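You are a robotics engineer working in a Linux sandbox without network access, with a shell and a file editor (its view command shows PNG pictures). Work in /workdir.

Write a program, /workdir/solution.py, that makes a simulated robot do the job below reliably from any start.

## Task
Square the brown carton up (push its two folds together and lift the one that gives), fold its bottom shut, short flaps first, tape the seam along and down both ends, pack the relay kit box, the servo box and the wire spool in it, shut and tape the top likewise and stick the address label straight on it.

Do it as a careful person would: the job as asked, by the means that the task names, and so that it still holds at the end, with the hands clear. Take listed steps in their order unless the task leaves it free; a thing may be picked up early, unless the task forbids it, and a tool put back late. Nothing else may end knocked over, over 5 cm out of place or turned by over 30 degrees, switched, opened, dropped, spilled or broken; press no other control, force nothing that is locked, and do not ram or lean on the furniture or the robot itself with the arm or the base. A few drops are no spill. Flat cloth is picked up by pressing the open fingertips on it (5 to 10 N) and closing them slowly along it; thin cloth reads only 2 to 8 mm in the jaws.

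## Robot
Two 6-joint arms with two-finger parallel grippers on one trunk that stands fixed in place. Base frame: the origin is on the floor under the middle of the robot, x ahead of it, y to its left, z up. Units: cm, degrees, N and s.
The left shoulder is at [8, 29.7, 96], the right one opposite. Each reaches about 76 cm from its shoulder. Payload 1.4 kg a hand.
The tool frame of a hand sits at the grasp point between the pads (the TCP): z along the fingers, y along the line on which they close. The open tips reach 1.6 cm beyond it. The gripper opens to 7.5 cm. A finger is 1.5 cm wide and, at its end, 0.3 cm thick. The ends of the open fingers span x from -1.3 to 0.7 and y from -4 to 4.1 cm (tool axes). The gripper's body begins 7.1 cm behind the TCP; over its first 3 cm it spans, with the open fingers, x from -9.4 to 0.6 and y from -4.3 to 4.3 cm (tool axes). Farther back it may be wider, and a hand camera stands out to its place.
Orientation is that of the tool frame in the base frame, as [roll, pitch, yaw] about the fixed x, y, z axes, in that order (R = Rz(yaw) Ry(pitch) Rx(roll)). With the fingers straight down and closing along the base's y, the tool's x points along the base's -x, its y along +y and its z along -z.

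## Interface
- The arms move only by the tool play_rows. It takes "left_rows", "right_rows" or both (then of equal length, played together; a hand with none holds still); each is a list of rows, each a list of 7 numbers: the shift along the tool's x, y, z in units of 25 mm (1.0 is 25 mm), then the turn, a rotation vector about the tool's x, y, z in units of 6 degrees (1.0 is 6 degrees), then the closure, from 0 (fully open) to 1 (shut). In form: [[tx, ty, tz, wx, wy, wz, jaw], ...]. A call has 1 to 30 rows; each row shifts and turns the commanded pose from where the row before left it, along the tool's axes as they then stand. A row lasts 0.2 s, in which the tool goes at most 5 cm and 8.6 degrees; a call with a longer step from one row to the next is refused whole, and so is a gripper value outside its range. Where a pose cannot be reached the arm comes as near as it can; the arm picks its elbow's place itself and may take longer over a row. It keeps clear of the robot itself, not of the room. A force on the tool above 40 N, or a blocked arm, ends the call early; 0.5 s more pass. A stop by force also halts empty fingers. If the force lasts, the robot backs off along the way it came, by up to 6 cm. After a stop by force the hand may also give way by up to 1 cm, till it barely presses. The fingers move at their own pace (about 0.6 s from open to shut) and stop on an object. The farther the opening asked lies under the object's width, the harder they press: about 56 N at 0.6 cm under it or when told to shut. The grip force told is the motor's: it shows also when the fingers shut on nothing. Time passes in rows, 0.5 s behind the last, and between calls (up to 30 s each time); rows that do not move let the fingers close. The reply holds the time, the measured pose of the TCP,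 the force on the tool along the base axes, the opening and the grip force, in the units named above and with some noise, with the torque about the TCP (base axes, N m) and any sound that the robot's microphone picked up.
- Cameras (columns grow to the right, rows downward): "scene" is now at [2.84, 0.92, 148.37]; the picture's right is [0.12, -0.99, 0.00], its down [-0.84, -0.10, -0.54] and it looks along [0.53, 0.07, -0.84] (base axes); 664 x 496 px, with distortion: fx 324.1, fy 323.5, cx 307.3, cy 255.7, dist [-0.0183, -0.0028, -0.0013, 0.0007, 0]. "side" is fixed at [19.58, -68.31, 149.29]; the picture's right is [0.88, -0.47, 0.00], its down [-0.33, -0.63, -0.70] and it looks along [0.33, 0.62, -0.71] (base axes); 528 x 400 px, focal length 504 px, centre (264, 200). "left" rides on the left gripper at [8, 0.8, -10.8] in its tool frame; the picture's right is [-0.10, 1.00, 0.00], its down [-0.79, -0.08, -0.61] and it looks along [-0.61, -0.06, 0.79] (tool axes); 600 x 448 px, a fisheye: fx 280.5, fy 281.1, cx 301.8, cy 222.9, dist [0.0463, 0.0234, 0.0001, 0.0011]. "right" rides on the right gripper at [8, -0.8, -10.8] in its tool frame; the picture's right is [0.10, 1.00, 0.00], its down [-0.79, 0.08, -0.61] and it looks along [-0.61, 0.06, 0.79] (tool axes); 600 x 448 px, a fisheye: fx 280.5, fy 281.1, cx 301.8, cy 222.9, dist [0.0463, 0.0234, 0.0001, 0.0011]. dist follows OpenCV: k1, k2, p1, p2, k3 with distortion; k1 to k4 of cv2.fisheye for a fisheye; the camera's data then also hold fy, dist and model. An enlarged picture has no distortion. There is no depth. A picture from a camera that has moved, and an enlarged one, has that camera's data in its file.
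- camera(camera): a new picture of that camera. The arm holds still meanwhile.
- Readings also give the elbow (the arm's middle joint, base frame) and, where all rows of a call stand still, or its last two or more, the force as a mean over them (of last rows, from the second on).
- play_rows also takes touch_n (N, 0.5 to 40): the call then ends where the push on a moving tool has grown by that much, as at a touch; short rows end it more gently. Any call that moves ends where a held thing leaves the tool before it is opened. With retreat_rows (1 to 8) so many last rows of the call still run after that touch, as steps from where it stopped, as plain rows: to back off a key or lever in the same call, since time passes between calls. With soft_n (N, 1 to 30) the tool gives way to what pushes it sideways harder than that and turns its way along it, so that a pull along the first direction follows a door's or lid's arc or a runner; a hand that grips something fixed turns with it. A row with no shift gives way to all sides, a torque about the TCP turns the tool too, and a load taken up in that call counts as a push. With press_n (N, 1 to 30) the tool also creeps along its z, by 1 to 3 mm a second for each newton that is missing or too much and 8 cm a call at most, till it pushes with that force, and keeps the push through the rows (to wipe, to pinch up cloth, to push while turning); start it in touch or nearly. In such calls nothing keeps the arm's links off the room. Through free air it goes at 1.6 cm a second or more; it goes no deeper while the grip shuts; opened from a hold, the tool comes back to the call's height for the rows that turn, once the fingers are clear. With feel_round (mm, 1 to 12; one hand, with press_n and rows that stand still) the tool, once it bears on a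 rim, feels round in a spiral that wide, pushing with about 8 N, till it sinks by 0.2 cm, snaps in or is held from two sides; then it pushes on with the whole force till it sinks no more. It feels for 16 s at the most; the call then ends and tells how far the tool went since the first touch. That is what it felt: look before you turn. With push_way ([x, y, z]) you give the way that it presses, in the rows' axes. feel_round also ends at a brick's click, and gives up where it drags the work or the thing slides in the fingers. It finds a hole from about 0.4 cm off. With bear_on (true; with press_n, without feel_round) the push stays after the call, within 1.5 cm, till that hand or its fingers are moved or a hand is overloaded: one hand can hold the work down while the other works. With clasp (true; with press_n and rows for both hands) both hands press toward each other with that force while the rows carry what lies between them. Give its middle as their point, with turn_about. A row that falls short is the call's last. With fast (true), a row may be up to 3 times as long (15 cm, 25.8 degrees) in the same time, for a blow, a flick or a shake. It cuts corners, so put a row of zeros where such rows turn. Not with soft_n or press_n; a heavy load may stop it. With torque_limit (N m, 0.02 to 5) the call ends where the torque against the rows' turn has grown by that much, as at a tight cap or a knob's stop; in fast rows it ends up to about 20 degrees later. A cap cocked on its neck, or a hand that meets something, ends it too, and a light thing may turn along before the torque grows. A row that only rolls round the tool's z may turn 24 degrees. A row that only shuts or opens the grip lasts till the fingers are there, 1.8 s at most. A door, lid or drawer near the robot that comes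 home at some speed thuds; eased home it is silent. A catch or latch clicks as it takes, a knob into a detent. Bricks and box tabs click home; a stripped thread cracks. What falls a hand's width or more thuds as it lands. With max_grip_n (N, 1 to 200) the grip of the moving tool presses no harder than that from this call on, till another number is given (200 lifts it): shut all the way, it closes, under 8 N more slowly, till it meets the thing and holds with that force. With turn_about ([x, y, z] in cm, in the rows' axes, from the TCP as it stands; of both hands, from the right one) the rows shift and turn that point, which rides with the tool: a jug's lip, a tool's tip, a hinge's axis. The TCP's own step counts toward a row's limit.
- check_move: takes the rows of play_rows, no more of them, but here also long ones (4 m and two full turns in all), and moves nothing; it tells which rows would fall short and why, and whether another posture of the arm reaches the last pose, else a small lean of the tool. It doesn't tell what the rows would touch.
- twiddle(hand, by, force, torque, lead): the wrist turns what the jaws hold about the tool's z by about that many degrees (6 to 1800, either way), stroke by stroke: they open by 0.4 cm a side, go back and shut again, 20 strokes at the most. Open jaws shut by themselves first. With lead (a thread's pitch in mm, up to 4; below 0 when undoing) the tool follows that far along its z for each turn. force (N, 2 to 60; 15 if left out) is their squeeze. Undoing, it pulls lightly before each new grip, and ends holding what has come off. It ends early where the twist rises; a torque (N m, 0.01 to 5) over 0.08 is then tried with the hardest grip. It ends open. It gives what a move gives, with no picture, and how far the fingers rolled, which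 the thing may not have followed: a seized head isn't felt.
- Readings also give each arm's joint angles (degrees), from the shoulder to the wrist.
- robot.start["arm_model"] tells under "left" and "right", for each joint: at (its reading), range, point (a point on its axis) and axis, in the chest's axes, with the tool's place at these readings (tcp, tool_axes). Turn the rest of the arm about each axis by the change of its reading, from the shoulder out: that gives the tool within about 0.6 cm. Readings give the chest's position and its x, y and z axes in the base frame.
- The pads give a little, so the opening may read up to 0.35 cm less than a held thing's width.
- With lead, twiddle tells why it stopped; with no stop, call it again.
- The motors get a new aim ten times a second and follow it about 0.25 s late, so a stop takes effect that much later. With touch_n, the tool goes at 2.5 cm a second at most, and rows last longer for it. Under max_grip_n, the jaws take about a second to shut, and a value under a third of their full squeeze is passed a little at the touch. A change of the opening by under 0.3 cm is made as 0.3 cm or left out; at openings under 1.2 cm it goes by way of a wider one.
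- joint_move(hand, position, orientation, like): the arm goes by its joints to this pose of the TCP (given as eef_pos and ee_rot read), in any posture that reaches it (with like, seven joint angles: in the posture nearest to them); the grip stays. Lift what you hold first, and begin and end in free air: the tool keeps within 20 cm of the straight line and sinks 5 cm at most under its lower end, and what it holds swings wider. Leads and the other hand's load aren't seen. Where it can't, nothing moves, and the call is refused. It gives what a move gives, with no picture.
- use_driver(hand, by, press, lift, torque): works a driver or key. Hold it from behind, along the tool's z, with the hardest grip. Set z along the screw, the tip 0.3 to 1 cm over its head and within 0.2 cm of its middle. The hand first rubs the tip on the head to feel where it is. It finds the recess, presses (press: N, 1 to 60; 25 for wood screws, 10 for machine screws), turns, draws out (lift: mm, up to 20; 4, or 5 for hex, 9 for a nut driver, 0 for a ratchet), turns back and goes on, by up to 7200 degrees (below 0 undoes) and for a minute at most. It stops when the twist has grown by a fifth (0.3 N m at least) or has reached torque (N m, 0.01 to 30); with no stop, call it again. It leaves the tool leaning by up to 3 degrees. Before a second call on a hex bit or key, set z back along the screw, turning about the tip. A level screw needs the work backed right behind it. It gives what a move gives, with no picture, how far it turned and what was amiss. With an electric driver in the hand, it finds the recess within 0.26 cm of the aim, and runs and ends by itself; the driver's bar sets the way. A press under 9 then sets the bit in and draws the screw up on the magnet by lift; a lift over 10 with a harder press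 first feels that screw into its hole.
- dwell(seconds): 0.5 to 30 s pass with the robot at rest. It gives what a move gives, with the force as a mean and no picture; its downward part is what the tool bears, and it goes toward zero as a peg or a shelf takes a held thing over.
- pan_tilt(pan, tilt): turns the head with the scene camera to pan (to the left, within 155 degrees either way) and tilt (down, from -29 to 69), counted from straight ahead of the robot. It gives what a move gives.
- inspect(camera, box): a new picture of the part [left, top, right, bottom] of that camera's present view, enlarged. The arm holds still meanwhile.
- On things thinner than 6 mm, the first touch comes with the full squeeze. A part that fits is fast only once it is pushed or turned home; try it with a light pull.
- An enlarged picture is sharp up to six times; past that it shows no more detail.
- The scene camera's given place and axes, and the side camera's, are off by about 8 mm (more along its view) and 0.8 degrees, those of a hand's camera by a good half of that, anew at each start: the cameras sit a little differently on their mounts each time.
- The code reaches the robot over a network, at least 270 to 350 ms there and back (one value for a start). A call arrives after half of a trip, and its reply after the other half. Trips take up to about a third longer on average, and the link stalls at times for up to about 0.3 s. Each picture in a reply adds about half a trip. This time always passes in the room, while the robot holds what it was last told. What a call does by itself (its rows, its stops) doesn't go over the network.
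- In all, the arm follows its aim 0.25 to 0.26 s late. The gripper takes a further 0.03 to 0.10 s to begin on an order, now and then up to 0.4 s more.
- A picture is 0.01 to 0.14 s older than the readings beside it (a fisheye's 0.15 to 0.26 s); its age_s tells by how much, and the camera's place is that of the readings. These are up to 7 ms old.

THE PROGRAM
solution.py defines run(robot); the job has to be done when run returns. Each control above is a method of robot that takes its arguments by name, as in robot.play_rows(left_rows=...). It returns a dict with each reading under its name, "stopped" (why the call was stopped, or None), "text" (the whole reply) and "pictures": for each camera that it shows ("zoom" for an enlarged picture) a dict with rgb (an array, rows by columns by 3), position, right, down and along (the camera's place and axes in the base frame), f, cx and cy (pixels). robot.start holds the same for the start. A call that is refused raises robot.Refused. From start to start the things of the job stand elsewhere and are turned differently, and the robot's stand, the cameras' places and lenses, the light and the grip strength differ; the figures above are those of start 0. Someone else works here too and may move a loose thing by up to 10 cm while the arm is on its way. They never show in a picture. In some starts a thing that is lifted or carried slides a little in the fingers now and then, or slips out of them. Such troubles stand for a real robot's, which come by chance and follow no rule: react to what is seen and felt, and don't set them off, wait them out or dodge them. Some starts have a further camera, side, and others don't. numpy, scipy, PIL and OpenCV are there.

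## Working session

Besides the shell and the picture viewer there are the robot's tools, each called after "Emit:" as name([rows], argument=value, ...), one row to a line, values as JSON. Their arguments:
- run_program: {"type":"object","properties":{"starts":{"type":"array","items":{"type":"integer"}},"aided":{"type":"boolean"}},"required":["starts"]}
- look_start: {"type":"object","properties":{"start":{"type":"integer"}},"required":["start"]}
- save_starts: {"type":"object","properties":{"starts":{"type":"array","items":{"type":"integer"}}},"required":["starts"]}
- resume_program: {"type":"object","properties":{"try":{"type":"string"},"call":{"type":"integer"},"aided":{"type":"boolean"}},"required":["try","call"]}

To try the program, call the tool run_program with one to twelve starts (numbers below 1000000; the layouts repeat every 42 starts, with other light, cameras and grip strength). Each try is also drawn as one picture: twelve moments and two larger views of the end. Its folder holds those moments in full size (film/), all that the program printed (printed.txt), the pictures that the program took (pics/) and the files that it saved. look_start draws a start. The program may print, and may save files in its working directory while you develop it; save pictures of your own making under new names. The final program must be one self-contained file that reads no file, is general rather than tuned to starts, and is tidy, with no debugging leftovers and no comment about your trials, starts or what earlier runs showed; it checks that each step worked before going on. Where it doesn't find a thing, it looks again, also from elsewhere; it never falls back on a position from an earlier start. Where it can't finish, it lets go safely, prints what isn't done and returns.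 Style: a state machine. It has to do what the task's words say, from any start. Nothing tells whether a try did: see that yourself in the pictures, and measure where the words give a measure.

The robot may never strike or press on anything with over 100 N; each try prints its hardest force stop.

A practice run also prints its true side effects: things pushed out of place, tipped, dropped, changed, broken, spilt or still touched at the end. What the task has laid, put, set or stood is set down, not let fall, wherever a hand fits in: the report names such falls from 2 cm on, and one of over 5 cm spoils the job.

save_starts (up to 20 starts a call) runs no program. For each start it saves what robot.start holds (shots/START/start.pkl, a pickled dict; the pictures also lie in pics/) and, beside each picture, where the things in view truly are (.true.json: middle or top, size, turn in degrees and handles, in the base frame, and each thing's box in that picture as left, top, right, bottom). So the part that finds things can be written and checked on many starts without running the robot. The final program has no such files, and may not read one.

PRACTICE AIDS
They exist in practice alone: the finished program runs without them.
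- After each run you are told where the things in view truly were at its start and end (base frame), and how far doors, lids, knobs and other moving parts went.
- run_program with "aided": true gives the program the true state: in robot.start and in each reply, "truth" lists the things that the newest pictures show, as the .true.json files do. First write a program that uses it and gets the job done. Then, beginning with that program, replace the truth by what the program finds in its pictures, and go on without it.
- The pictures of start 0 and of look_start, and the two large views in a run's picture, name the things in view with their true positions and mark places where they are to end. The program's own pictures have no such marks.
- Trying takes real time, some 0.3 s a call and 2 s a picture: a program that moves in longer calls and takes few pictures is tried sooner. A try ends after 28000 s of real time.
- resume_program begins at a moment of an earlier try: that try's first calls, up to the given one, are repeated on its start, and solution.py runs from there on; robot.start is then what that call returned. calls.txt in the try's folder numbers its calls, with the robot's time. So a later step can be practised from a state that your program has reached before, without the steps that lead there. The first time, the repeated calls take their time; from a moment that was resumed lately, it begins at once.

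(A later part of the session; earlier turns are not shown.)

```bash
cd /workdir; cat src/c_motion.py src/g_room.py src/e_carton.py
```

```text
# ---------------------------------------------------------------- moving the arms

class Arms:
    """Keeps the commanded poses, plans ways round obstacles and plays them as rows."""

    def __init__(self, robot, obstacles):
        self.robot, self.obstacles, self.reply = robot, obstacles, robot.start
        self.aim = {hand: self.pose(hand) for hand in HANDS}
        self.jaw = {hand: 0.0 for hand in HANDS}
        self.load = {hand: () for hand in HANDS}
        self.astray = set()                             # hands whose commanded pose is only roughly known
        self.random = np.random.default_rng(0)

    def pose(self, hand):
        R = Rotation.from_euler('xyz', self.reply[hand + '_ee_rot'], degrees=True).as_matrix()
        return np.array(self.reply[hand + '_eef_pos']), R

    def point(self, hand, local=TIP):
        p, R = self.pose(hand)
        return p + R @ local

    def opening(self, hand):
        return self.reply[hand + '_grip_width']

    def balls(self, hand):
        return arm_balls(hand, inverse(hand, *self.pose(hand))[0], self.opening(hand), self.load[hand])

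    def play(self, paths, jaws=None, jaws_over=(0, 0), **options):
        """Plays lists of poses for one or both hands; the jaws change over the given share of them.

        Returns whether every row ran."""
        count = max(len(path) for path in paths.values())
        before, rows = dict(self.jaw), {}
        self.jaw.update(jaws or {})
        for hand, path in paths.items():
            path = list(zip(*nearest_pose(hand, inverse(hand, *map(np.array, zip(*path)))[0])))
            paths[hand] = path = [self.aim[hand]] + path + path[-1:] * (count - len(path))
            jaw = np.interp(np.arange(1, count + 1) / count, np.add(jaws_over, [-1e-6, 0]), [before[hand], self.jaw[hand]])
            rows[hand] = [[*map(float, a[1].T @ (b[0] - a[0]) / 2.5), *map(float, rotvec(a[1].T @ b[1]) / 6), float(j)]
                          for a, b, j in zip(path, path[1:], jaw)]
            self.aim[hand] = path[-1]
        for first in range(0, count, 30):
            self.reply = self.robot.play_rows(**{h + '_rows': r[first:first + 30] for h, r in rows.items()}, **options)
            if self.reply['stopped'] or 'out of reach' in self.reply['text']:
                halted = HANDS if self.reply['stopped'] else paths
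                self.astray.update(halted)
                self.aim.update({hand: self._stop_on(hand, paths.get(hand), first) for hand in halted})
                return False
        return True

    def _stop_on(self, hand, path, first):
        """Where on its path the commanded pose of a hand stands after a call that ended early."""
        short = re.search(r'(\w+) hand out of reach.*?row (\d+).*?short by ([\d.]+) cm', self.reply['text'])
        if short and not self.reply['stopped']:
            a, b = path[first + int(short[2]) - 1:][:2]
            lag = float(short[3]) / max(np.linalg.norm(b[0] - a[0]), 0.1) if short[1] == hand else 0
            return [a, *between(a, b, 10)][round(10 * max(1 - lag, 0))]
        return self.pose(hand)

    def follow(self, stations, step=2.5, jaws=None, **options):
        """Goes in straight lines through stations, each a dict of poses for the hands that move."""
        last, paths = dict(self.aim), {hand: [] for hand in stations[0]}
        for station in stations:
            count = max(steps_between(last[hand], station[hand], step, 3 * min(step, 2.5)) for hand in paths)
            for hand in paths:
                paths[hand] += between(last[hand], station[hand], count)
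            last = station
        return self.play(paths, jaws, **options)

    def line(self, hand, *poses, jaw=None, **options):
        return self.follow([{hand: pose} for pose in poses], jaws=None if jaw is None else {hand: jaw}, **options)

    def shift(self, hand, by, **options):
        return self.line(hand, (self.aim[hand][0] + by, self.aim[hand][1]), **options)

    def grip(self, hands, jaw, **options):
        """Opens or shuts the jaws of hands at rest; returns the narrowest opening."""
        for _ in range(2):
            if self.play({hand: [self.aim[hand]] * 4 for hand in hands}, dict.fromkeys(hands, jaw), **options):
                break
        return min(self.opening(hand) for hand in hands)

    def wait(self, seconds):
        self.reply = self.robot.dwell(seconds=seconds)

    def resettle(self, hand):
        """Makes the commanded pose of a hand in free air known again."""
        if hand in self.astray:
            p, R = self.aim[hand]
            self.reply = self.robot.joint_move(hand=hand, position=p.tolist(), like=np.insert(inverse(hand, p, R)[0], 2, 0).tolist(),
                                               orientation=Rotation.from_matrix(R).as_euler('xyz', degrees=True).tolist())
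            self.astray.discard(hand)

    def travel(self, goals, jaw=None, room=2.0):
        """Takes hands to poses by ways that keep clear of everything: together where they can, else one after the other."""
        for _ in range(3):
            paths = {hand: self._path(hand, goal, jaw, room) for hand, goal in goals.items()}
            count = max(len(path) for path in paths.values())
            if len(paths) == 2:
                balls = [arm_balls(hand, np.array([inverse(hand, *pose)[0] for pose in path + path[-1:] * (count - len(path))]),
                                   7.5, self.load[hand])[:, ::2] for hand, path in paths.items()]
                if ball_gap(*balls).min() < 4:
                    for hand, goal in goals.items():
                        self.travel({hand: goal}, jaw, room)
                    return
            late = 1 - 2 / max(count, 2)
            if self.play(paths, None if jaw is None else dict.fromkeys(goals, jaw), (late, late)):
                return
            room += 1
        raise Failed('an arm is blocked')

    def _path(self, hand, goal, jaw, room):
        opening = self.opening(hand) if jaw is None else max(self.opening(hand), 7.5 * (1 - jaw))
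        end, spare = inverse(hand, *goal)
        if spare < 0:
            raise Failed('a pose is out of reach')
        way, path = self._find_way(hand, inverse(hand, *self.aim[hand])[0], end, opening, room), []
        for a, b in zip(way, way[1:]):
            count = max(1, int(np.abs(np.radians(b - a) * LEVERS).max() / 6))
            while True:
                poses = list(zip(*forward(hand, np.linspace(a, b, count + 1))[2:]))
                if all(steps_between(u, v, 4.2, 8.2) == 1 for u, v in zip(poses, poses[1:])):
                    break
                count += 1 + count // 6
            path += poses[1:] + poses[-1:]
        return path

    def _find_way(self, hand, start, end, opening, room):
        boxes, other = self.obstacles(), self.balls(OTHER[hand])[TIP_BALLS::2] + vec(0, 0, 0, 1)

        def gaps(q):
            balls = arm_balls(hand, q, opening, self.load[hand])
            return np.stack([gap(balls, [box]) for box in boxes] + [gap(balls[..., UP_TO_WRIST, :], BODY), ball_gap(balls, other)], -1)

        def sweep(a, b):
            return np.linalg.norm(np.radians(b - a) * LEVERS, axis=-1)

        ends = [(q, gaps(q) - 0.3) for q in (start, end)]

        def free(a, b):
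            q = np.linspace(a, b, 2 + int(sweep(a, b) / 1.5))
            need = np.minimum(room, np.minimum(*[g + 0.1 * sweep(e, q)[:, None] for e, g in ends]))
            return bool((gaps(q) >= need).all())

        if free(start, end):
            return [start, end]
        trees = [[(start, None)], [(end, None)]]
        for attempt in range(1500):
            tree, opposite = trees[attempt % 2], trees[1 - attempt % 2]
            root = tree[self.random.integers(len(tree))][0]
            target = root + self.random.normal(size=6) * vec(1, 1, 1, 1.5, 1.5, 2) * self.random.uniform(3, 25)
            if attempt < 8:
                p, R = forward(hand, tree[0][0])[2:]
                target = inverse(hand, p + (4 + 2 * attempt) * (Z if attempt % 4 < 2 else -R[:, 2]), R)[0]
            target = np.clip(target, LIMITS[:, 0] + 6, LIMITS[:, 1] - 6)
            target[2], target[4] = max(target[2], 30), np.clip(target[4], 15, 165)
            near = min(tree, key=lambda node: sweep(node[0], target))
            if not free(near[0], target):
                continue
            tree.append((target, near))
            meet = min(opposite, key=lambda node: sweep(node[0], target))
            if free(target, meet[0]):
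                way = self._branch(tree[-1])[::-1] + self._branch(meet)
                way = way[::-1] if attempt % 2 else way
                short = [0]
                while short[-1] < len(way) - 1:
                    here = short[-1]
                    short.append(next(k for k in range(len(way) - 1, here, -1) if k == here + 1 or free(way[here], way[k])))
                return [way[k] for k in short]
        raise Failed('no free way for the %s arm' % hand)

    @staticmethod
    def _branch(node):
        way = []
        while node:
            way.append(node[0])
            node = node[1]
        return way


# ---------------------------------------------------------------- what stands where

SOLIDS = {                                              # centre, half sizes and corner radius, in a thing's own axes
    **{name: [(half[2] * Z, half, half[0] * (name == SPOOL))] for name, (_, half) in ITEMS.items()},
    'label': [((3.4, 0, 3.8), (5.1, 6, 3.8), 0), ((0, 0, FEED_HEIGHT), (5.7, 3.8, 0.1), 0)],
    'gun': [((0, 0, 2.5), (6.3, 1.1, 2.5), 0), ((12.9, 1.45, 3), (5.3, 5.3, 3), 5.3), ((19.5, -2.3, 2.9), (5, 3.6, 2.9), 1)],
    'leaflet': [((11 + 1.2 * k, 0, 2.2 + 4.4 * k), (11 - 0.4 * k, 22, 2.3), 0) for k in range(6)],
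    'wall': [((0, 20, 30), (150, 20, 80), 0)],
}


class Room:
    """The places (x, y, heading) of the things, and of the table's near edge, heading across the table."""

    def __init__(self):
        self.places, self.edge = {}, None

    def boxes(self, *without):
        boxes = [Box([50, 0, TABLE - 20], [200, 200, 20])]
        for name, place in self.places.items():
            if name not in without:
                boxes += [Box(placed(np.array(c, float), place), half, rz(place[2]), corner) for c, half, corner in SOLIDS[name]]
        return boxes

    def on_table(self, points):
        return (points - vec(*self.edge[:2], TABLE)) @ rz(self.edge[2])[:, 0]

    def footing(self, carton):
        """How far the middles of the panels that the carton rests on lie inside the table's edge."""
        return self.on_table(carton.feet()).min()

    def room_round(self, carton):
        """How far the carton keeps from the things, the robot and the table's edge."""
        return min(gap(np.insert(carton.frame(), 3, 0, axis=-1), self.boxes()[1:] + [PLATE]), self.footing(carton) + 0.5)

    def lets_through(self, course):
        need = min(0.8, self.room_round(course[0]) - 0.3)
        return all(self.room_round(carton) > need for carton in course[1:])


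class Courses:
    """Candidate courses of poses (candidate, step) for one hand, with the room (cm) that the tightest pose of each leaves.

    Six degrees of a joint's play count as a centimetre."""

    def __init__(self, hand, p, R, cost=0.0, opening=0.0, load=()):
        self.hand, self.opening, self.load = hand, opening, load
        self.p = np.broadcast_to(p, np.broadcast_shapes(p.shape, R.shape[:-1]))
        self.R = np.broadcast_to(R, self.p.shape + (3,))
        self.q, spare = inverse(hand, self.p, self.R)
        self.room = np.minimum(spare, 84 - np.abs(self.q[..., 4] - 90)).min(-1) / 6
        self.cost, self.checks = cost + 0 * self.room, []
        self.clear(BODY, part=UP_TO_WRIST, slack=0.3)

    def clear(self, boxes, steps=slice(None), part=slice(None), weight=1.0, slack=0.0):
        """Asks that a part of the arm keeps clear of the boxes at some steps."""
        self.checks.append((boxes, steps, part, weight, slack))
        return self

    def ranked(self, count=1, enough=2.0):
        """The best courses; the checks are made lazily, most promising courses first."""
        hope = np.minimum(self.room, enough) - self.cost
        order = [k for k in np.argsort(-hope) if self.room[k] > 0]
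        found = []
        for first in range(0, len(order), 60):
            some = order[first:first + 60]
            if len(found) == count and found[-1].score >= hope[some[0]]:
                break
            balls, room = arm_balls(self.hand, self.q[some], self.opening, self.load), self.room[some]
            for boxes, steps, part, weight, slack in self.checks:
                alive = room > 0
                if alive.any():
                    room[alive] = np.minimum(room[alive], weight * (gap(balls[alive][:, steps, part], boxes).min(-1) + slack))
            found += [Plan(min(r, enough) - self.cost[k], {self.hand: list(zip(self.p[k], self.R[k]))}, b, k)
                      for k, r, b in zip(some, room, balls) if r > 0]
            found = sorted(found, key=lambda plan: -plan.score)[:count]
        return found

    def best(self, enough=2.0):
        return (self.ranked(1, enough) or [None])[0]


Plan = namedtuple('Plan', 'score poses balls number goal', defaults=(None,) * 3)     # poses: a course for each hand
FINGERS, BEYOND_TIPS, BEYOND_FINGERS = slice(TIP_BALLS, FINGER_BALLS), slice(TIP_BALLS, None), slice(FINGER_BALLS, None)


def top(plans, goal=None):
    best = max((plan for plan in plans if plan), key=lambda plan: plan.score, default=None)
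    return best._replace(goal=goal) if best and goal else best


def best_pair(first, second, count, goal=None):
    """The best two courses that keep the hands apart when they are played together."""
    ones = first.ranked(count)
    twos = second.ranked(count) if ones else []
    best = None
    for a, b in sorted(((a, b) for a in ones for b in twos), key=lambda two: -two[0].score - two[1].score)[:200]:
        apart = ball_gap(a.balls, b.balls).min() - 0.5
        score = min(a.score, b.score, apart)
        if apart > 0 and (best is None or score > best.score):
            best = Plan(score, {**a.poses, **b.poses}, goal=goal)
            if score < apart:
                break
    return best


# ---------------------------------------------------------------- the carton

LENGTH, WIDTH, DEPTH, FLAP, BOARD = 21.0, 15.0, 10.1, 7.5, 0.33
FLOOR = 2 * BOARD
LONG, SHORT = [0, 2], [1, 3]                            # numbers of the walls
WALLS, FLAPS, FAR_FLAPS = range(4), range(4, 8), range(8, 12)       # numbers of the panels


class Carton:
    """Four walls, hinged to a parallelogram, with four flaps at each end; it rests on the table at (x, y, heading).

    Its x runs along the seam and its z to the end that is being worked on; `tilt` turns it about x, to 90 when it lies on
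    a long wall. `corner` is 2 when it is flat and 90 when it is square. Flaps are open at 0 and shut at 90; the first four
    belong to the working end. `contents` holds the places of the packed things in the carton's own axes."""

    def __init__(self, place, tilt=0.0, corner=90.0, flaps=(0,) * 8, contents=()):
        self.place, self.tilt, self.corner, self.flaps = np.array(place, float), tilt, corner, np.array(flaps, float)
        self.R, self.contents = rz(place[2]) @ rx(tilt), dict(contents)
        across = vec(cos(corner), sin(corner), 0)
        way = np.tile([X, across, -X, -across], (3, 1))
        out, up, short = np.cross(way, Z), np.repeat([1, 1, -1], 4)[:, None] * Z, np.arange(12) % 2
        angle = np.r_[np.zeros(4), self.flaps][:, None]
        along, face = cos(angle) * up - sin(angle) * out, cos(angle) * out + sin(angle) * up
        flap = np.arange(12) > 3
        hinges = np.tile([-WIDTH * across, LENGTH * X, WIDTH * across, -LENGTH * X], (3, 1)) / 2
        hinges += up * np.where(flap, DEPTH / 2 - BOARD * short, -DEPTH / 2)[:, None]
        self.half = np.c_[np.where(short, WIDTH, LENGTH) / 2 - 0.2 * flap * (1 + short), np.full(12, BOARD / 2),
                          np.where(flap, FLAP, DEPTH) / 2]
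        self.axes = self.R @ np.stack([np.cross(face, along), face, along], -1)
        middles = (hinges + along * self.half[:, 2:] + face * BOARD / 2) @ self.R.T
        points = middles[:, None] + (CUBE * self.half[:, None]) @ np.swapaxes(self.axes, 1, 2)
        self.centre = vec(place[0], place[1], TABLE - points[..., 2].min())
        self.hinges, self.middles, self.points = self.centre + hinges @ self.R.T, self.centre + middles, self.centre + points

    def but(self, **changes):
        return Carton(**{**{key: getattr(self, key) for key in ('place', 'tilt', 'corner', 'flaps', 'contents')}, **changes})

    def folded(self, walls, angle):
        flaps = self.flaps.copy()
        flaps[walls] = angle
        return self.but(flaps=flaps)

    def toward(self, goal, share):
        return self.but(**{key: (1 - share) * getattr(self, key) + share * getattr(goal, key) for key in ('place', 'tilt', 'corner')})

    def half_turned(self):
        """The same standing carton, counted from its opposite wall."""
        return self.but(place=self.place + vec(0, 0, 180), flaps=self.flaps[[2, 3, 0, 1, 6, 7, 4, 5]],
                        contents={name: -place for name, place in self.contents.items()})

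    def facing(self, course):
        """The same standing carton, with a heading within 90 degrees of `course`."""
        carton = self if abs(wrap(self.place[2] - course)) <= 90 else self.half_turned()
        return carton.but(place=vec(*self.place[:2], course + wrap(carton.place[2] - course)))

    def other_end(self):
        """The same carton, with the other end as the working end."""
        return Carton(self.place, wrap(self.tilt + 180), 180 - self.corner, self.flaps[[6, 5, 4, 7, 2, 1, 0, 3]])

    def at(self, *local):
        return self.centre + self.R @ local

    def on_top(self, x, y, z=0.0):
        """A point counted from the middle of the shut working end."""
        return self.at(x, y, z + DEPTH / 2 + BOARD)

    def loose_flaps(self, refolded):
        """The flaps that show from above, with the angles at which each may stand."""
        if self.tilt or self.flaps[LONG].min() > 80:
            return {}
        shown = LONG if self.flaps[LONG].max() > 30 else WALLS
        if refolded:
            return {k: np.arange(-40, 92 if k in LONG else 130, 3.0) for k in shown}
        return {k: np.arange(-24, 25, 3.0) for k in shown if self.flaps[k] < 30}

    def outward(self, wall):
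        return self.axes[wall, :, 1]

    def panels(self, numbers=range(12), padding=0.0):
        """Boxes for the panels, padded on the outside."""
        return [Box(self.middles[k] + padding / 2 * self.axes[k, :, 1], self.half[k] + padding / 2 * Y, self.axes[k]) for k in numbers]

    def hull(self):
        local = (self.points.reshape(-1, 3) - self.centre) @ self.R
        return Box(self.at(*(local.max(0) + local.min(0)) / 2), np.ptp(local, axis=0) / 2, self.R)

    def feet(self):
        return self.middles[self.points[..., 2].min(1) < TABLE + 1.5]

    def frame(self):
        """Points along the edges of the panels."""
        shares = np.array([(x, 0, z) for x in np.linspace(-1, 1, 7) for z in (-1, 1)] + [(-1, 0, 0), (1, 0, 0)])
        return (self.middles[:, None] + (shares * self.half[:, None]) @ np.swapaxes(self.axes, 1, 2)).reshape(-1, 3)
```

```bash
cd /workdir; cat src/h_plans.py
```

```text
# ---------------------------------------------------------------- planning the work on the carton

FLAP_BITE = 1.7                                         # the grasp point lies so far inside a flap's edge
PINCH_OPEN, PINCH_SHUT, PINCH_DEPTH = 7.2, 2.1, 3.0
WIDEST_CORNER, SAG = 135, 8
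FOLD_HEIGHT = 0.87                                      # of the flat carton's fold that gives
SQUARING_HANDS = np.array([(-21, 0, 3, 1), (-24.5, -3, 7, 4), (21, 0, 3, 1), (24.5, -3, 7, 4)])       # beside the flat carton


def apply(R, v):
    return (R @ v[..., None])[..., 0]


def stations(room, carton, ideal, spread=30, beside=np.zeros((0, 4))):
    """Free places for the carton, those nearest to the ideal one first, with room if possible for some balls beside it."""
    x, y, off = grid(np.arange(29, 66, 3), np.arange(-36, 37, 3), np.arange(-spread, spread + 1, 10))
    course = ideal[2] + off + np.round(0.5 * (np.degrees(np.arctan2(y, x)) - heading(ideal)))
    model, things = carton.but(place=vec(0, 0, 0)), room.boxes()[1:] + [PLATE]
    points, feet, hands = (part @ np.swapaxes(rz(course), 1, 2) + np.stack([x, y, 0 * x], -1)[:, None]
                           for part in (model.frame()[::3], model.feet(), beside[:, :3] + TABLE * Z))
    free = np.minimum(gap(np.insert(points, 3, 0, axis=-1), things), 3 * room.on_table(feet).min(-1) - 1.5)
    overhang = np.maximum(-room.on_table(points).min(-1), 0)
    cost = np.hypot(x - ideal[0], y - ideal[1]) / 4 + np.abs(off) / 10 + np.maximum(6 - free, 0) / 2 + overhang / 5
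    if len(beside):
        cost += np.maximum(2 - gap(np.insert(hands, 3, beside[:, 3], axis=-1), things), 0)
    return [carton.but(place=vec(x[k], y[k], course[k])) for k in np.argsort(cost)[:300] if free[k] > 1.5]


def first_good(candidates, plan, good=1.0, patience=40):
    """The first candidate whose plan scores well, or else the best of those tried, with its plan."""
    best = None, None
    for count, candidate in enumerate(candidates):
        made = plan(candidate)
        if made and (not best[1] or made.score > best[1].score):
            best = candidate, made
        if best[1] and best[1].score >= good * (1 - count / patience):
            break
    return best


def fold_arc(flat, tip, angles):
    """The way of a fingertip that lifts the fold which gives, from where it touches."""
    angles = np.array(angles, float)[:, None]
    return tip[..., None, :] + (WIDTH + 0.2) * ((cos(angles) - 1) * flat.R[:, 0] + np.maximum(sin(angles) - 0.035, 0) * Z)


def plan_squaring(room, flat):
    """The left fingertip stands behind one fold while the right one pushes the other and lifts it."""
    if room.room_round(flat.but(corner=105)) < 0.5 or PLATE.distance(flat.at(0, 0, DEPTH / 2 + FLAP)) < 8:
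        return None
    courses = []
    for hand, tilts, opening in ((LEFT, (29, 33, 39), 0), (RIGHT, (22, 27, 33, 39), 1.3)):
        s = SIGN[hand]
        off, tilt, lean = grid((-3, -1.5, 0, 1.5, 3), tilts, range(0, 61, 10))
        R = (rz(flat.place[2] + 90) @ rx(-s * tilt) @ ry(-lean) @ DOWN)[:, None]
        tip = placed(np.stack([0 * off - s * (LENGTH + WIDTH + 3.6 + opening) / 2, off, 0 * off + 0.4], -1), flat.place)
        way = tip[:, None] + 0 * fold_arc(flat, tip, [0] * 5) if hand == LEFT else fold_arc(flat, tip, (0, 30, 60, 85, 115))
        cost = np.abs(off) / 10 + np.abs(tilt - 33) / 15 + np.abs(lean - 20) / 100
        courses.append(Courses(hand, way - R @ TIP, R, cost, opening).clear(room.boxes()[1:]).clear(room.boxes()[:1], part=BEYOND_FINGERS))
    return best_pair(*courses, count=4)


def plan_drag(room, flat, goal):
    """Two fingertips press on the flat carton and slide it toward a goal, turning it by 45 degrees at the most."""
    angle = wrap(goal.place[2] - flat.place[2])
    goal = flat.toward(goal.but(place=vec(*goal.place[:2], flat.place[2] + angle)), 1 / np.ceil(abs(angle) / 45 + 0.01))
    course = [flat.toward(goal, share) for share in np.linspace(0, 1, 4)]
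    if not room.lets_through(course):
        return None
    pairs = []
    for swing in (0, -25, 25):
        line = heading(flat.centre) / 2 + swing - (goal.place[2] - flat.place[2]) / 2
        courses = []
        for hand in HANDS:
            tips = np.array([c.centre + 9 * SIGN[hand] * rz(line + c.place[2] - flat.place[2]) @ Y for c in course])
            tips[:, 2] = TABLE + 1
            yaw, pitch = grid(range(-90, 91, 15), range(40, 91, 10))
            R = pointing(yaw, pitch)[:, None]
            courses.append(Courses(hand, tips - R @ TIP, R, (90 - pitch) / 100).clear(room.boxes(), part=BEYOND_FINGERS))
        pairs.append(best_pair(*courses, count=8))
    return top(pairs, goal)


def flap_courses(room, hand, carton, course, wall, lift, cost=0.0):
    """Ways to hold a flap while the carton goes through a course.

    The first and last poses are clear of the flap; the second has it between the jaws, before it bends."""
    off, lean, flip = grid(np.arange(-4.5, 4.6, 1.5) * (1.5 if wall in LONG else 1), range(-75, 76, 15), (0, 180))
    course = [carton, carton] + course + course[-1:]
    axes = np.array([c.axes[4 + wall] for c in course])
    p = np.array([c.middles[4 + wall] for c in course]) + (FLAP / 2 - FLAP_BITE) * axes[..., 2]
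    p[1] -= (0.3 * Z + 0.5 * axes[0, :, 2]) * bool(carton.tilt)
    p[0], p[-1] = p[1] + 4.5 * axes[0, :, 2], p[-1] + 4.3 * axes[-1, :, 2]
    p[3:-2, 2] += lift
    axes[:2] = axes[2]
    courses = Courses(hand, p + off[:, None, None] * axes[..., 0], axes @ (ry(lean) @ DOWN @ rz(flip))[:, None],
                      cost + np.abs(lean) / 150 + np.abs(off) / 20, 3.5)
    for step in (2, len(course) // 2, -2):
        courses.clear(course[step].panels([4 + wall]), [step], BEYOND_FINGERS)
        courses.clear(course[step].panels(set(range(12)) - {4 + wall}), [step], slack=0.3)
    if carton.tilt:
        courses.clear(carton.panels(set(FLAPS) - {4 + wall}), [0, 1], slack=-1.5)
    return courses.clear(room.boxes())


def plan_carry(room, carton, goal):
    """One hand takes the standing carton by an open flap and turns or slides it to the goal."""
    course = [carton.toward(goal, share) for share in np.linspace(0, 1, 7)]
    if not room.lets_through(course):
        return None
    walls = [wall for wall in WALLS if carton.flaps[wall] < 30]
    return top((flap_courses(room, hand, carton, course, wall, 0.2).best() for hand in HANDS for wall in walls), goal)


def plan_raising(room, tube, goal):
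    """One hand lifts the lying carton by its upper flap, which bends up to meet the slanting hand.

    The carton hangs askew from that flap, so it lands on its near edge, short of the goal, and is then rocked upright."""
    landing = goal.but(tilt=SAG, place=goal.place - np.r_[2.7 * goal.R[:2, 1], 0])
    if room.footing(landing) < 1:
        return None
    plans = []
    for bend in (20, 30, 40, 50):
        course = [tube.toward(landing, share).but(tilt=tilt).folded([2], -SAG)
                  for share, tilt in ((0, 90 - bend + SAG), (0.25, 50), (0.5, 33), (0.8, 18), (1, SAG), (1, SAG))]
        course = [tube.folded([2], -bend), *course, goal]
        if room.lets_through(course):
            plans += [flap_courses(room, hand, tube, course, 2, vec(1, 3, 3, 3, 3, 0.3), (bend / 48) ** 2).best() for hand in HANDS]
    return top(plans, goal)


def plan_shear(room, carton, corner):
    """The hands hold opposite flaps and shear the tube to the given corner and back to square."""
    pairs = []
    for share in (0.5, 0, 1):
        corners = np.r_[np.linspace(carton.corner, corner, 5), (corner + 90) / 2, 90]
        course = [carton.but(corner=c, place=carton.place - share * (c - carton.corner) * Z) for c in corners]
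        if room.lets_through(course):
            pairs += [best_pair(flap_courses(room, LEFT, carton, course, wall, 0.1),
                                flap_courses(room, RIGHT, carton, course, (wall + 2) % 4, 0.1), 12, course[-1])
                      for wall in WALLS if carton.outward(wall)[1] > -0.3]
    return top(pairs)


def flap_arc(carton, wall, angles, radius):
    """Points on the outside of a flap at the given angles."""
    angles, out = np.array(angles, float)[:, None], carton.outward(wall)
    return carton.hinges[4 + wall] + radius * (cos(angles) * Z - sin(angles) * out) + 0.5 * (cos(angles) * out + sin(angles) * Z)


def facing_walls(carton, walls):
    """For each hand the wall that lies on its side."""
    order = sorted(walls, key=lambda wall: -(carton.outward(wall) @ rz(heading(carton.centre) / 2))[1])
    return dict(zip(HANDS, order))


def plan_short(room, carton):
    """Each open hand folds a short flap in with one finger, then pinches it against its wall."""
    courses = []
    for hand, wall in facing_walls(carton, SHORT).items():
        off, lean, slant, flip = grid(np.arange(-4, 4.1, 1), range(-30, 31, 5), (0, 20, 40), (0, 180))
        frame, out, hinge = carton.axes[wall], carton.outward(wall), carton.hinges[4 + wall]
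        pinch = hinge - ((PINCH_OPEN + PINCH_SHUT) / 2 - BOARD) * out
        inner = np.vstack([flap_arc(carton, wall, (-25, 10, 50, 90), 5.5), pinch - PINCH_DEPTH * Z, pinch + 3 * Z])
        R = frame @ rx(-slant[:, None] * vec(1, 1, 0.8, 0.3, 0, 0.3)) @ (ry(lean) @ DOWN @ rz(flip))[:, None]
        outer = R[..., 1] * np.sign(R[..., 1] @ out)[..., None]
        p = inner + PINCH_OPEN / 2 * outer - R @ TIP + off[:, None, None] * frame[:, 0]
        cost = np.abs(off) / 20 + np.abs(lean) / 100 + slant / 200
        courses.append(Courses(hand, p, R, cost, PINCH_OPEN).clear(carton.panels([0, 2, 4, 6]), weight=1.5).clear(room.boxes()))
    return best_pair(*courses, count=10)


LONG_ANGLES, LONG_RADIUS = (-30, 0, 25, 50, 75, 90), 6.0


def plan_long(room, carton):
    """Each closed hand folds a long flap down; the last pose stands against the wall below that flap."""
    courses = []
    for hand, wall in facing_walls(carton, LONG).items():
        yaw, pitch, roll = grid(range(-180, 180, 15), range(30, 91, 10), range(-105, 106, 15))
        R = pointing(yaw, pitch, roll)[:, None]
        tips = np.vstack([flap_arc(carton, wall, LONG_ANGLES, LONG_RADIUS), flap_arc(carton, wall, [0], -0.3)])
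        one = Courses(hand, tips - R @ TIP, R, np.abs(roll) / 500 + 1 + R[:, 0, :, 2] @ unit(carton.outward(wall) + Z))
        for step, angle in ((1, 0), (3, 50), (5, 90), (6, 0)):
            flap = carton.folded(LONG, angle).panels([4 + wall])
            one.clear(flap, [step], FINGERS, 3, 0.35).clear(flap, [step], BEYOND_FINGERS)
        beyond = Box(carton.centre - 11.5 * carton.outward(wall), [30, 10, 40], carton.R)
        courses.append(one.clear([beyond] + room.boxes() + carton.panels(WALLS), part=BEYOND_FINGERS))
    return best_pair(*courses, count=6)


def plan_clasp(room, carton, goal):
    """The fingertips clasp the short walls and carry the carton; the first and last poses stand off the walls."""
    course = [carton.toward(goal, share) for share in np.linspace(0, 1, 7)]
    if not room.lets_through(course):
        return None
    course = course[:1] * 2 + course + course[-1:] * 2
    frames, lift = np.array([c.R for c in course]), np.r_[0, 0, [1.5] * 7, 0, 0][:, None] * Z
    courses = []
    for hand, wall in facing_walls(carton, SHORT).items():
        side = 2 - wall
        swing, slant, roll = grid(range(-180, 180, 15), (25, 35, 45, 55), range(-180, 180, 30))
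        R = frames @ (rx(swing) @ pointing(90 + 90 * side, slant, roll))[:, None]
        off = side * (LENGTH / 2 + BOARD + np.r_[3, np.zeros(9), 3])
        p = np.array([c.at(x, 0, -1) for c, x in zip(course, off)]) + lift - R @ TIP
        one = Courses(hand, p, R, slant / 200).clear(room.boxes())
        for step in (1, 5, 9):
            one.clear([course[step].hull()], [step], BEYOND_FINGERS, slack=0.5)
        courses.append(one)
    return best_pair(*courses, count=6, goal=goal)


def plan_move(room, carton, goal):
    """Moves the standing carton by an open flap, or clasped when it has none."""
    return (plan_carry if carton.flaps[:4].min() < 30 else plan_clasp)(room, carton, goal)


def weakest(main, *others):
    """The main plan, scored by the worst of it and of the others, which are only made when needed."""
    for other in others:
        other = main and other()
        main = other and main._replace(score=min(main.score, other.score))
    return main
```

```bash
cd /workdir; cat src/h_tools.py
```

```text
# ---------------------------------------------------------------- planning the work with the gun, the goods and the label

Grip = namedtuple('Grip', 'at R')                       # the tool's pose in the axes of the thing that it holds
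WORK_GRIP = Grip(vec(2.9, 0, -0.2), pointing(180, 110))
ROLLER, GUN_MIDDLE, GUN_WEIGHT = vec(23.2, -4.57, 0), vec(12.1, 0.7, 0), 4.2
GUN_BALLS = np.array([(x, 0, 0, 2) for x in (-4.5, -1.5)] + [(12.9 + 3 * cos(a), 1.45 + 3 * sin(a), 0, 2.9) for a in range(0, 360, 60)]
                     + [(19.4, -2.4, 0, 2.6), (23.2, -4.6, 1.5, 1.3), (23.2, -4.6, -1.5, 1.3)])
FAR_WALL, FIRST_STRETCH, NEAR_WALL, CUTTING = 92, 78, 27, 56        # how steeply the gun points down
TAPE_DOWN = 4.8                                         # how far the roller runs down each end
GUN_COURSE = [(15.5, 5, FAR_WALL), (15.5, -TAPE_DOWN, FAR_WALL), (12, -TAPE_DOWN, FAR_WALL), (12, 1.2, FAR_WALL),
              (3, 1.2, FIRST_STRETCH), (-2, 1.2, 52), (-7, 1.2, NEAR_WALL), (-14, 0, NEAR_WALL),
              (-12, -TAPE_DOWN - 1, NEAR_WALL), (-12, -TAPE_DOWN - 1, CUTTING), (-16, -1, CUTTING), (-16, 6, CUTTING)]
SLOTS = {'relay kit box': vec(5.5, 4.2), 'servo box': vec(1.2, -4.3), SPOOL: vec(-2.9, 4.1)}
LET_GO, GRASP_X = 0.9, 3.0
LABEL_BITE, LABEL_SIDE = 1.7, 2.6
LABEL_BALLS = np.array([(x, y, z, 2.5) for x in (-2, 2) for y, z in ((0, 4), (-1, 7), (-3, 10))])
LAYING = [(-1.8, 10, 22), (-1.8, 6, 22), (-3, 4, 24), (-3.7, 2, 26), (-3.95, 0.3, 28), (-3.95, 0.9, 28), (-8, 1.5, 28), (-14, 7, 28)]
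PINNING = [(4, 5)] * 4 + [(4, 4), (4, 0.3), (4, 0.3), (1, 0.3)]


def in_tool(grip, points):
    """Points or balls of a held thing in the tool's axes."""
    return np.concatenate([(points[..., :3] - grip.at) @ grip.R, points[..., 3:]], -1)


def gun_grasp(place, grip, lift=0.0):
    return placed(grip.at + (GUN_HEIGHT + lift) * Z, place), rz(place[2]) @ grip.R


def backed(pose, distance):
    return pose[0] - distance * pose[1][..., 2], pose[1]


def laden(pose, grip, share=1.0):
    """The pose to command while the right hand bears a share of the gun's weight."""
    return pressing(RIGHT, pose, share * GUN_WEIGHT * Z, in_tool(grip, GUN_MIDDLE))


def one_course(hand, poses, cost=0.0, opening=0.0, load=()):
    return Courses(hand, np.array([[p for p, _ in poses]]), np.array([[R for _, R in poses]]), cost, opening, load)


def plan_gun_grasp(room, carton, place, grip):
    grasp = gun_grasp(place, grip)
    poses = [backed(grasp, 7), grasp, gun_grasp(place, grip, 7)]
    return one_course(RIGHT, poses, opening=6).clear(room.boxes('gun') + [carton.hull()], part=BEYOND_FINGERS).best()


def plan_gun_move(room, carton, place, goal):
    """The right hand takes the lying gun, with its camera toward the tail, and lays it down elsewhere."""
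    goal = vec(*goal[:2], place[2] + wrap(goal[2] - place[2]))
    boxes, plans = room.boxes('gun') + [carton.hull()], []
    for pitch in (90, 80, 70, 60, 50):
        grip = Grip(vec(2.6, 0, -0.3), pointing(0, pitch))
        carried = [gun_grasp(place + share * (goal - place), grip, 3) for share in np.linspace(0, 1, 5)]
        ends = gun_grasp(place, grip), gun_grasp(goal, grip)
        course = one_course(RIGHT, [backed(ends[0], 7), ends[0], *carried, ends[1], backed(ends[1], 7)],
                            (90 - pitch) / 80, 6, in_tool(grip, GUN_BALLS))
        plan = course.clear(boxes[1:], slice(1, -1)).best()
        plans.append(plan and plan._replace(goal=grip))
    return top(plans)


def plan_gun_parking(room, carton):
    """Where the gun is to lie: out of the carton's way, and so that the hand can take it the way it is used."""
    place = room.places['gun']
    x, y, angle = grid((5, 0, -5, -10, -15), (10, 5, 0, -5, -10, -15), range(-110, 111, 10))
    rolls, turned = placed(ROLL, place) + np.c_[x, y, 0 * x] @ rz(room.edge[2]).T, rz(place[2] + angle)
    balls = rolls[:, None] + (GUN_BALLS[:, :3] - ROLL) @ np.swapaxes(turned, 1, 2)
    crowding = np.maximum(34 - np.linalg.norm(balls[..., :2] - TAPING_PLACE[:2], axis=-1).min(-1), 0)
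    order = np.argsort(4 * np.hypot(x, y) + np.abs(angle) / 2 + 10 * crowding)
    goals = [np.r_[(rolls[k] - turned[k] @ ROLL)[:2], place[2] + angle[k]] for k in order if room.on_table(rolls[k]) > 7]

    def plan(goal):
        return weakest(plan_gun_grasp(room, carton, goal, WORK_GRIP), lambda: plan_gun_move(room, carton, place, goal))

    return first_good(goals, plan, 1.8, 500)[0]


def gun_pose(carton, x, y, z, steepness):
    """The tool's pose with the gun's roller at a point counted from the middle of the carton's top."""
    R = carton.R @ ry(steepness) @ rx(90) @ WORK_GRIP.R
    return carton.on_top(x, y, z) - R @ in_tool(WORK_GRIP, ROLLER), R


def plan_tape(room, carton):
    """The gun's course over the seam; the left hand first straddles the seam, then holds the carton at its side."""
    shut, boxes = carton.folded(WALLS, 90), room.boxes('gun')
    gun = one_course(RIGHT, [gun_pose(shut, x, 0, z, e) for x, z, e in GUN_COURSE], 0, 2.2, in_tool(WORK_GRIP, GUN_BALLS))
    gun = gun.clear(boxes).best()
    if not gun:
        return None
    x, yaw, pitch = grid((-6.3, -7), range(15, 46, 5), range(25, 61, 5))
    R = (shut.R @ pointing(-yaw, pitch))[:, None]
    tips = shut.on_top(0, 0) + x[:, None, None] * shut.R[:, 0] + vec(7, 3, 0.3)[:, None] * Z
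    straddle = Courses(LEFT, tips - R @ TIP, R, yaw / 150 + np.abs(pitch - 35) / 100, 7.5)
    straddle.clear(carton.folded(LONG, 50).panels([4, 6]), [0], BEYOND_FINGERS, slack=0.5)
    x, yaw, pitch, roll = grid((-6, -3, 0), range(40, 91, 10), range(20, 51, 5), range(-60, 1, 20))
    R = (shut.R @ pointing(-yaw, pitch, roll))[:, None]
    tips = shut.on_top(0, 6) + x[:, None, None] * shut.R[:, 0] + vec(3, 0.3)[:, None] * Z
    aside = Courses(LEFT, tips - R @ TIP, R, np.abs(pitch - 35) / 100)
    holds = []
    for courses, others in ((straddle, gun.balls[:5]), (aside, gun.balls[4:])):
        plans = courses.clear(boxes + [shut.hull()], part=BEYOND_FINGERS).ranked(40)
        apart = [ball_gap(plan.balls[-1], others).min() for plan in plans]
        holds.append(top(plan._replace(score=min(plan.score, room)) for plan, room in zip(plans, apart) if room > 0))
    if all(holds):
        return Plan(min(gun.score, *[hold.score for hold in holds]), {LEFT: holds[0].poses[LEFT] + holds[1].poses[LEFT], **gun.poses})


def item_balls(name):
    half = ITEMS[name][1]
    if name == SPOOL:
        return np.array([(1.1 * cos(a), 1.1 * sin(a), 0, 1.6) for a in range(0, 360, 60)])
    return np.c_[CUBE[::2] * (half - half[2]) * vec(1, 1, 0), [half[2]] * 4]


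def packed_boxes(carton):
    return [Box(carton.at(*place, FLOOR - DEPTH / 2 + ITEMS[name][1][2]), ITEMS[name][1], carton.R)
            for name, place in carton.contents.items()]


def item_grip(name, lean, spin=0, off=0.0):
    return Grip(rz(spin) @ vec(-off, 0, ITEMS[name][1][2] - 0.3), rz(spin) @ ry(lean) @ DOWN)


def grip_width(name, grip):
    return 2 * np.abs(grip.R[:, 1]) @ ITEMS[name][1]


def plan_pick(room, carton, name, hand, grip, place=None, tilts=(0, -10, 10)):
    """From above a thing down to it and up again; a hand that is a little tilted rights the thing as it grips."""
    place = room.places[name] if place is None else place
    yaw, tilt = grid(range(0, 360, 15) if name == SPOOL else place[2] + vec(0, 180), tilts)
    R = (rz(yaw) @ grip.R @ rx(tilt))[:, None]
    p = placed((ITEMS[name][1][2] + vec(0, 0, 5)[:, None]) * Z, place) + (rz(yaw) @ grip.at)[:, None] - vec(5, 0, 0)[:, None] * R[..., 2]
    boxes = room.boxes(name) + (carton.panels() if carton else [])
    courses = Courses(hand, p, R, np.abs(tilt) / 15, 7.5)
    return courses.clear(boxes[1:], weight=1.5).clear(boxes[:1], part=BEYOND_FINGERS).best()


def slots_for(carton, name):
    """The places on the floor that are kept for a thing; the first thing packed settles which way round they lie."""
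    first = next(iter(ITEMS))
    if name == first:
        return SLOTS[name] * np.array([(1, 1), (-1, 1)])
    slot = SLOTS[name] * np.where(carton.contents[first] < 0, -1, 1)
    return slot * np.array([(1, 1), (1 if name == SPOOL else -1, 1)])


def plan_put(room, carton, name, hand, grip):
    """From above the carton down to a slot on its floor.

    The hand leans back, so that its camera passes the flaps, and tilts off the wall, which its finger may nudge."""
    half = ITEMS[name][1]
    which, tilt, nod, drop, ahead = (a[:, None] for a in grid((0, 1), (14, 21, 28), (0, 7, 14), (0, 0.5), (-0.8, 0, 0.8)))
    x, y = np.moveaxis(slots_for(carton, name)[which.astype(int)], -1, 0)
    turned = carton.R @ rx(np.sign(y) * tilt) @ rz(90 + 90 * np.sign(x)) @ ry(nod)
    low = vec(DEPTH + FLAP + 2, 15, 12, 9, 5, FLOOR) + drop * vec(0, 0, 0, 0, 0, 1) - DEPTH / 2
    local = np.stack([x + np.sign(x) * ahead * vec(1, 1, 1, 0.6, 0, 0), y - np.sign(y) * vec(1.9, 1.9, 1.9, 1.9, 1.1, 0.6),
                      low + np.abs(turned[..., 2, :]) @ half], -1)
    cost = nod / 60 + drop / 4 + np.abs(tilt - 18) / 40 + np.abs(ahead) / 20
    courses = Courses(hand, carton.centre + local @ carton.R.T + turned @ grip.at, turned @ grip.R,
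                      cost[:, 0], 2 * half[1] + LET_GO, in_tool(grip, item_balls(name)))
    sides, ends = carton.panels([0, 2, 4, 6], 6), carton.panels([1, 3, 5, 7], 6)
    courses.clear(sides + ends, slice(4)).clear(ends, slice(4, 6), slack=0.5)
    courses.clear(sides, slice(4, 6), BEYOND_FINGERS).clear(sides, slice(4, 6), slack=1.2)
    return courses.clear(packed_boxes(carton), [5], weight=2, slack=0.2).clear(room.boxes(name)[1:]).best(1.5)


def packing_picks(room, carton, name, hand):
    """The picks whose grips may do for packing; their goals are those grips."""
    grips = [item_grip(name, lean, 0, GRASP_X - abs(SLOTS[name][0])) for lean in (20, 15, 10, 5, 0)]
    picks = [top([plan_pick(room, carton, name, hand, grip)], grip) for grip in grips]
    return [pick for pick in picks if pick and pick.score > 0.6]


def plan_item(room, carton, name, hand):
    """The pick whose grip suits the putting down best."""
    return top(weakest(pick, lambda: plan_put(room, carton, name, hand, pick.goal)) for pick in packing_picks(room, carton, name, hand))


def plan_shift(room, carton, name, packer):
    """Takes a thing by any grip to a spot where it lies better for packing; the goal is that grip and that spot."""
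    grips = [item_grip(name, lean, spin) for lean in range(-50, 31, 10) for spin in ((0, 90) if name == 'servo box' else (0,))]
    picks = [top([plan_pick(room, carton, name, hand, grip)], grip) for hand in HANDS for grip in grips]
    picks = sorted(filter(None, picks), key=lambda pick: grip_width(name, pick.goal) / 2 - pick.score - pick.goal.R[2, 0])[:4]
    radius, bearing, yaw = grid(range(26, 46, 4), range(-100, 101, 8), (90, 60, 120, 30, 150, 0))
    spots = np.c_[shoulder_base(packer)[:2] + radius[:, None] * rz(bearing)[:, :2, 0], bearing + yaw]
    balls = np.c_[spots[:, :2], TABLE + 2 + 0 * yaw, 5 + 0 * yaw]
    free = np.minimum(gap(balls[:, None], room.boxes(name)[1:] + [carton.hull(), PLATE]), room.on_table(balls[:, :3]) - 4)
    cost = np.abs(radius - 35) / 4 + np.abs(yaw - 90) / 40 - np.minimum(free, 6)
    cost += np.linalg.norm(spots[:, :2] - room.places[name][:2], axis=1) / 10

    def plan(spot):
        again = plan_pick(room, carton, name, packer, item_grip(name, 10), spot, [0])
        return again and top(top([weakest(pick, lambda: again, lambda: plan_pick(room, carton, name, *pick.poses, pick.goal, spot, [0]))],
                                 (pick.goal, spot)) for pick in picks)

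    return picks and first_good([spots[k] for k in np.argsort(cost) if free[k] > 0.5], plan, min(1.2, picks[0].score), 150)[1]


def plan_peel(room, carton, roll):
    """The left hand takes the label by its free end and lifts it off the feeder."""
    place, pitch = room.places['label'], vec(22, 27, 32, 17)
    R = pointing(place[2], pitch, roll)[:, None]
    way = np.array([(-5.5, 0, 1.5), (-2.7, 0, 0), (0, 0, 0), (-1, 0, 1), (-4, 0, 4), (-7, 0, 9)])
    tips = placed(way + vec(LABEL_BITE - LABEL[0], 0, FEED_HEIGHT - 0.2), place)
    courses = Courses(LEFT, tips - R @ TIP, R, np.abs(pitch - 22) / 30, 5)
    return courses.clear(room.boxes() + [carton.hull()], part=BEYOND_FINGERS).best()


def plan_stick(room, carton, roll):
    """The left hand lays the label along the carton's top, where the right fingertip pins it."""
    boxes, plans = room.boxes() + [carton.hull()], []
    yaw, pitch = grid(range(-30, 121, 15), range(35, 81, 15))
    R = pointing(yaw, pitch)[:, None]
    for y in (LABEL_SIDE, -LABEL_SIDE):
        lay = one_course(LEFT, [tip_at(carton.on_top(x, y, z), carton.R @ pointing(0, slope, roll)) for x, z, slope in LAYING], 0, 1.2)
        tips = np.array([carton.on_top(x, y, z) for x, z in PINNING])
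        pin = Courses(RIGHT, tips - R @ TIP, R, (80 - pitch) / 200)
        plans.append(best_pair(*[courses.clear(boxes, part=BEYOND_FINGERS) for courses in (lay, pin)], 12))
    return top(plans)


def plan_label(room, carton):
    """The peeling whose grip suits the sticking best; the goal is the hand's roll."""
    return top(top([weakest(plan_peel(room, carton, roll), lambda: plan_stick(room, carton, roll))], roll) for roll in (90, -90))
```

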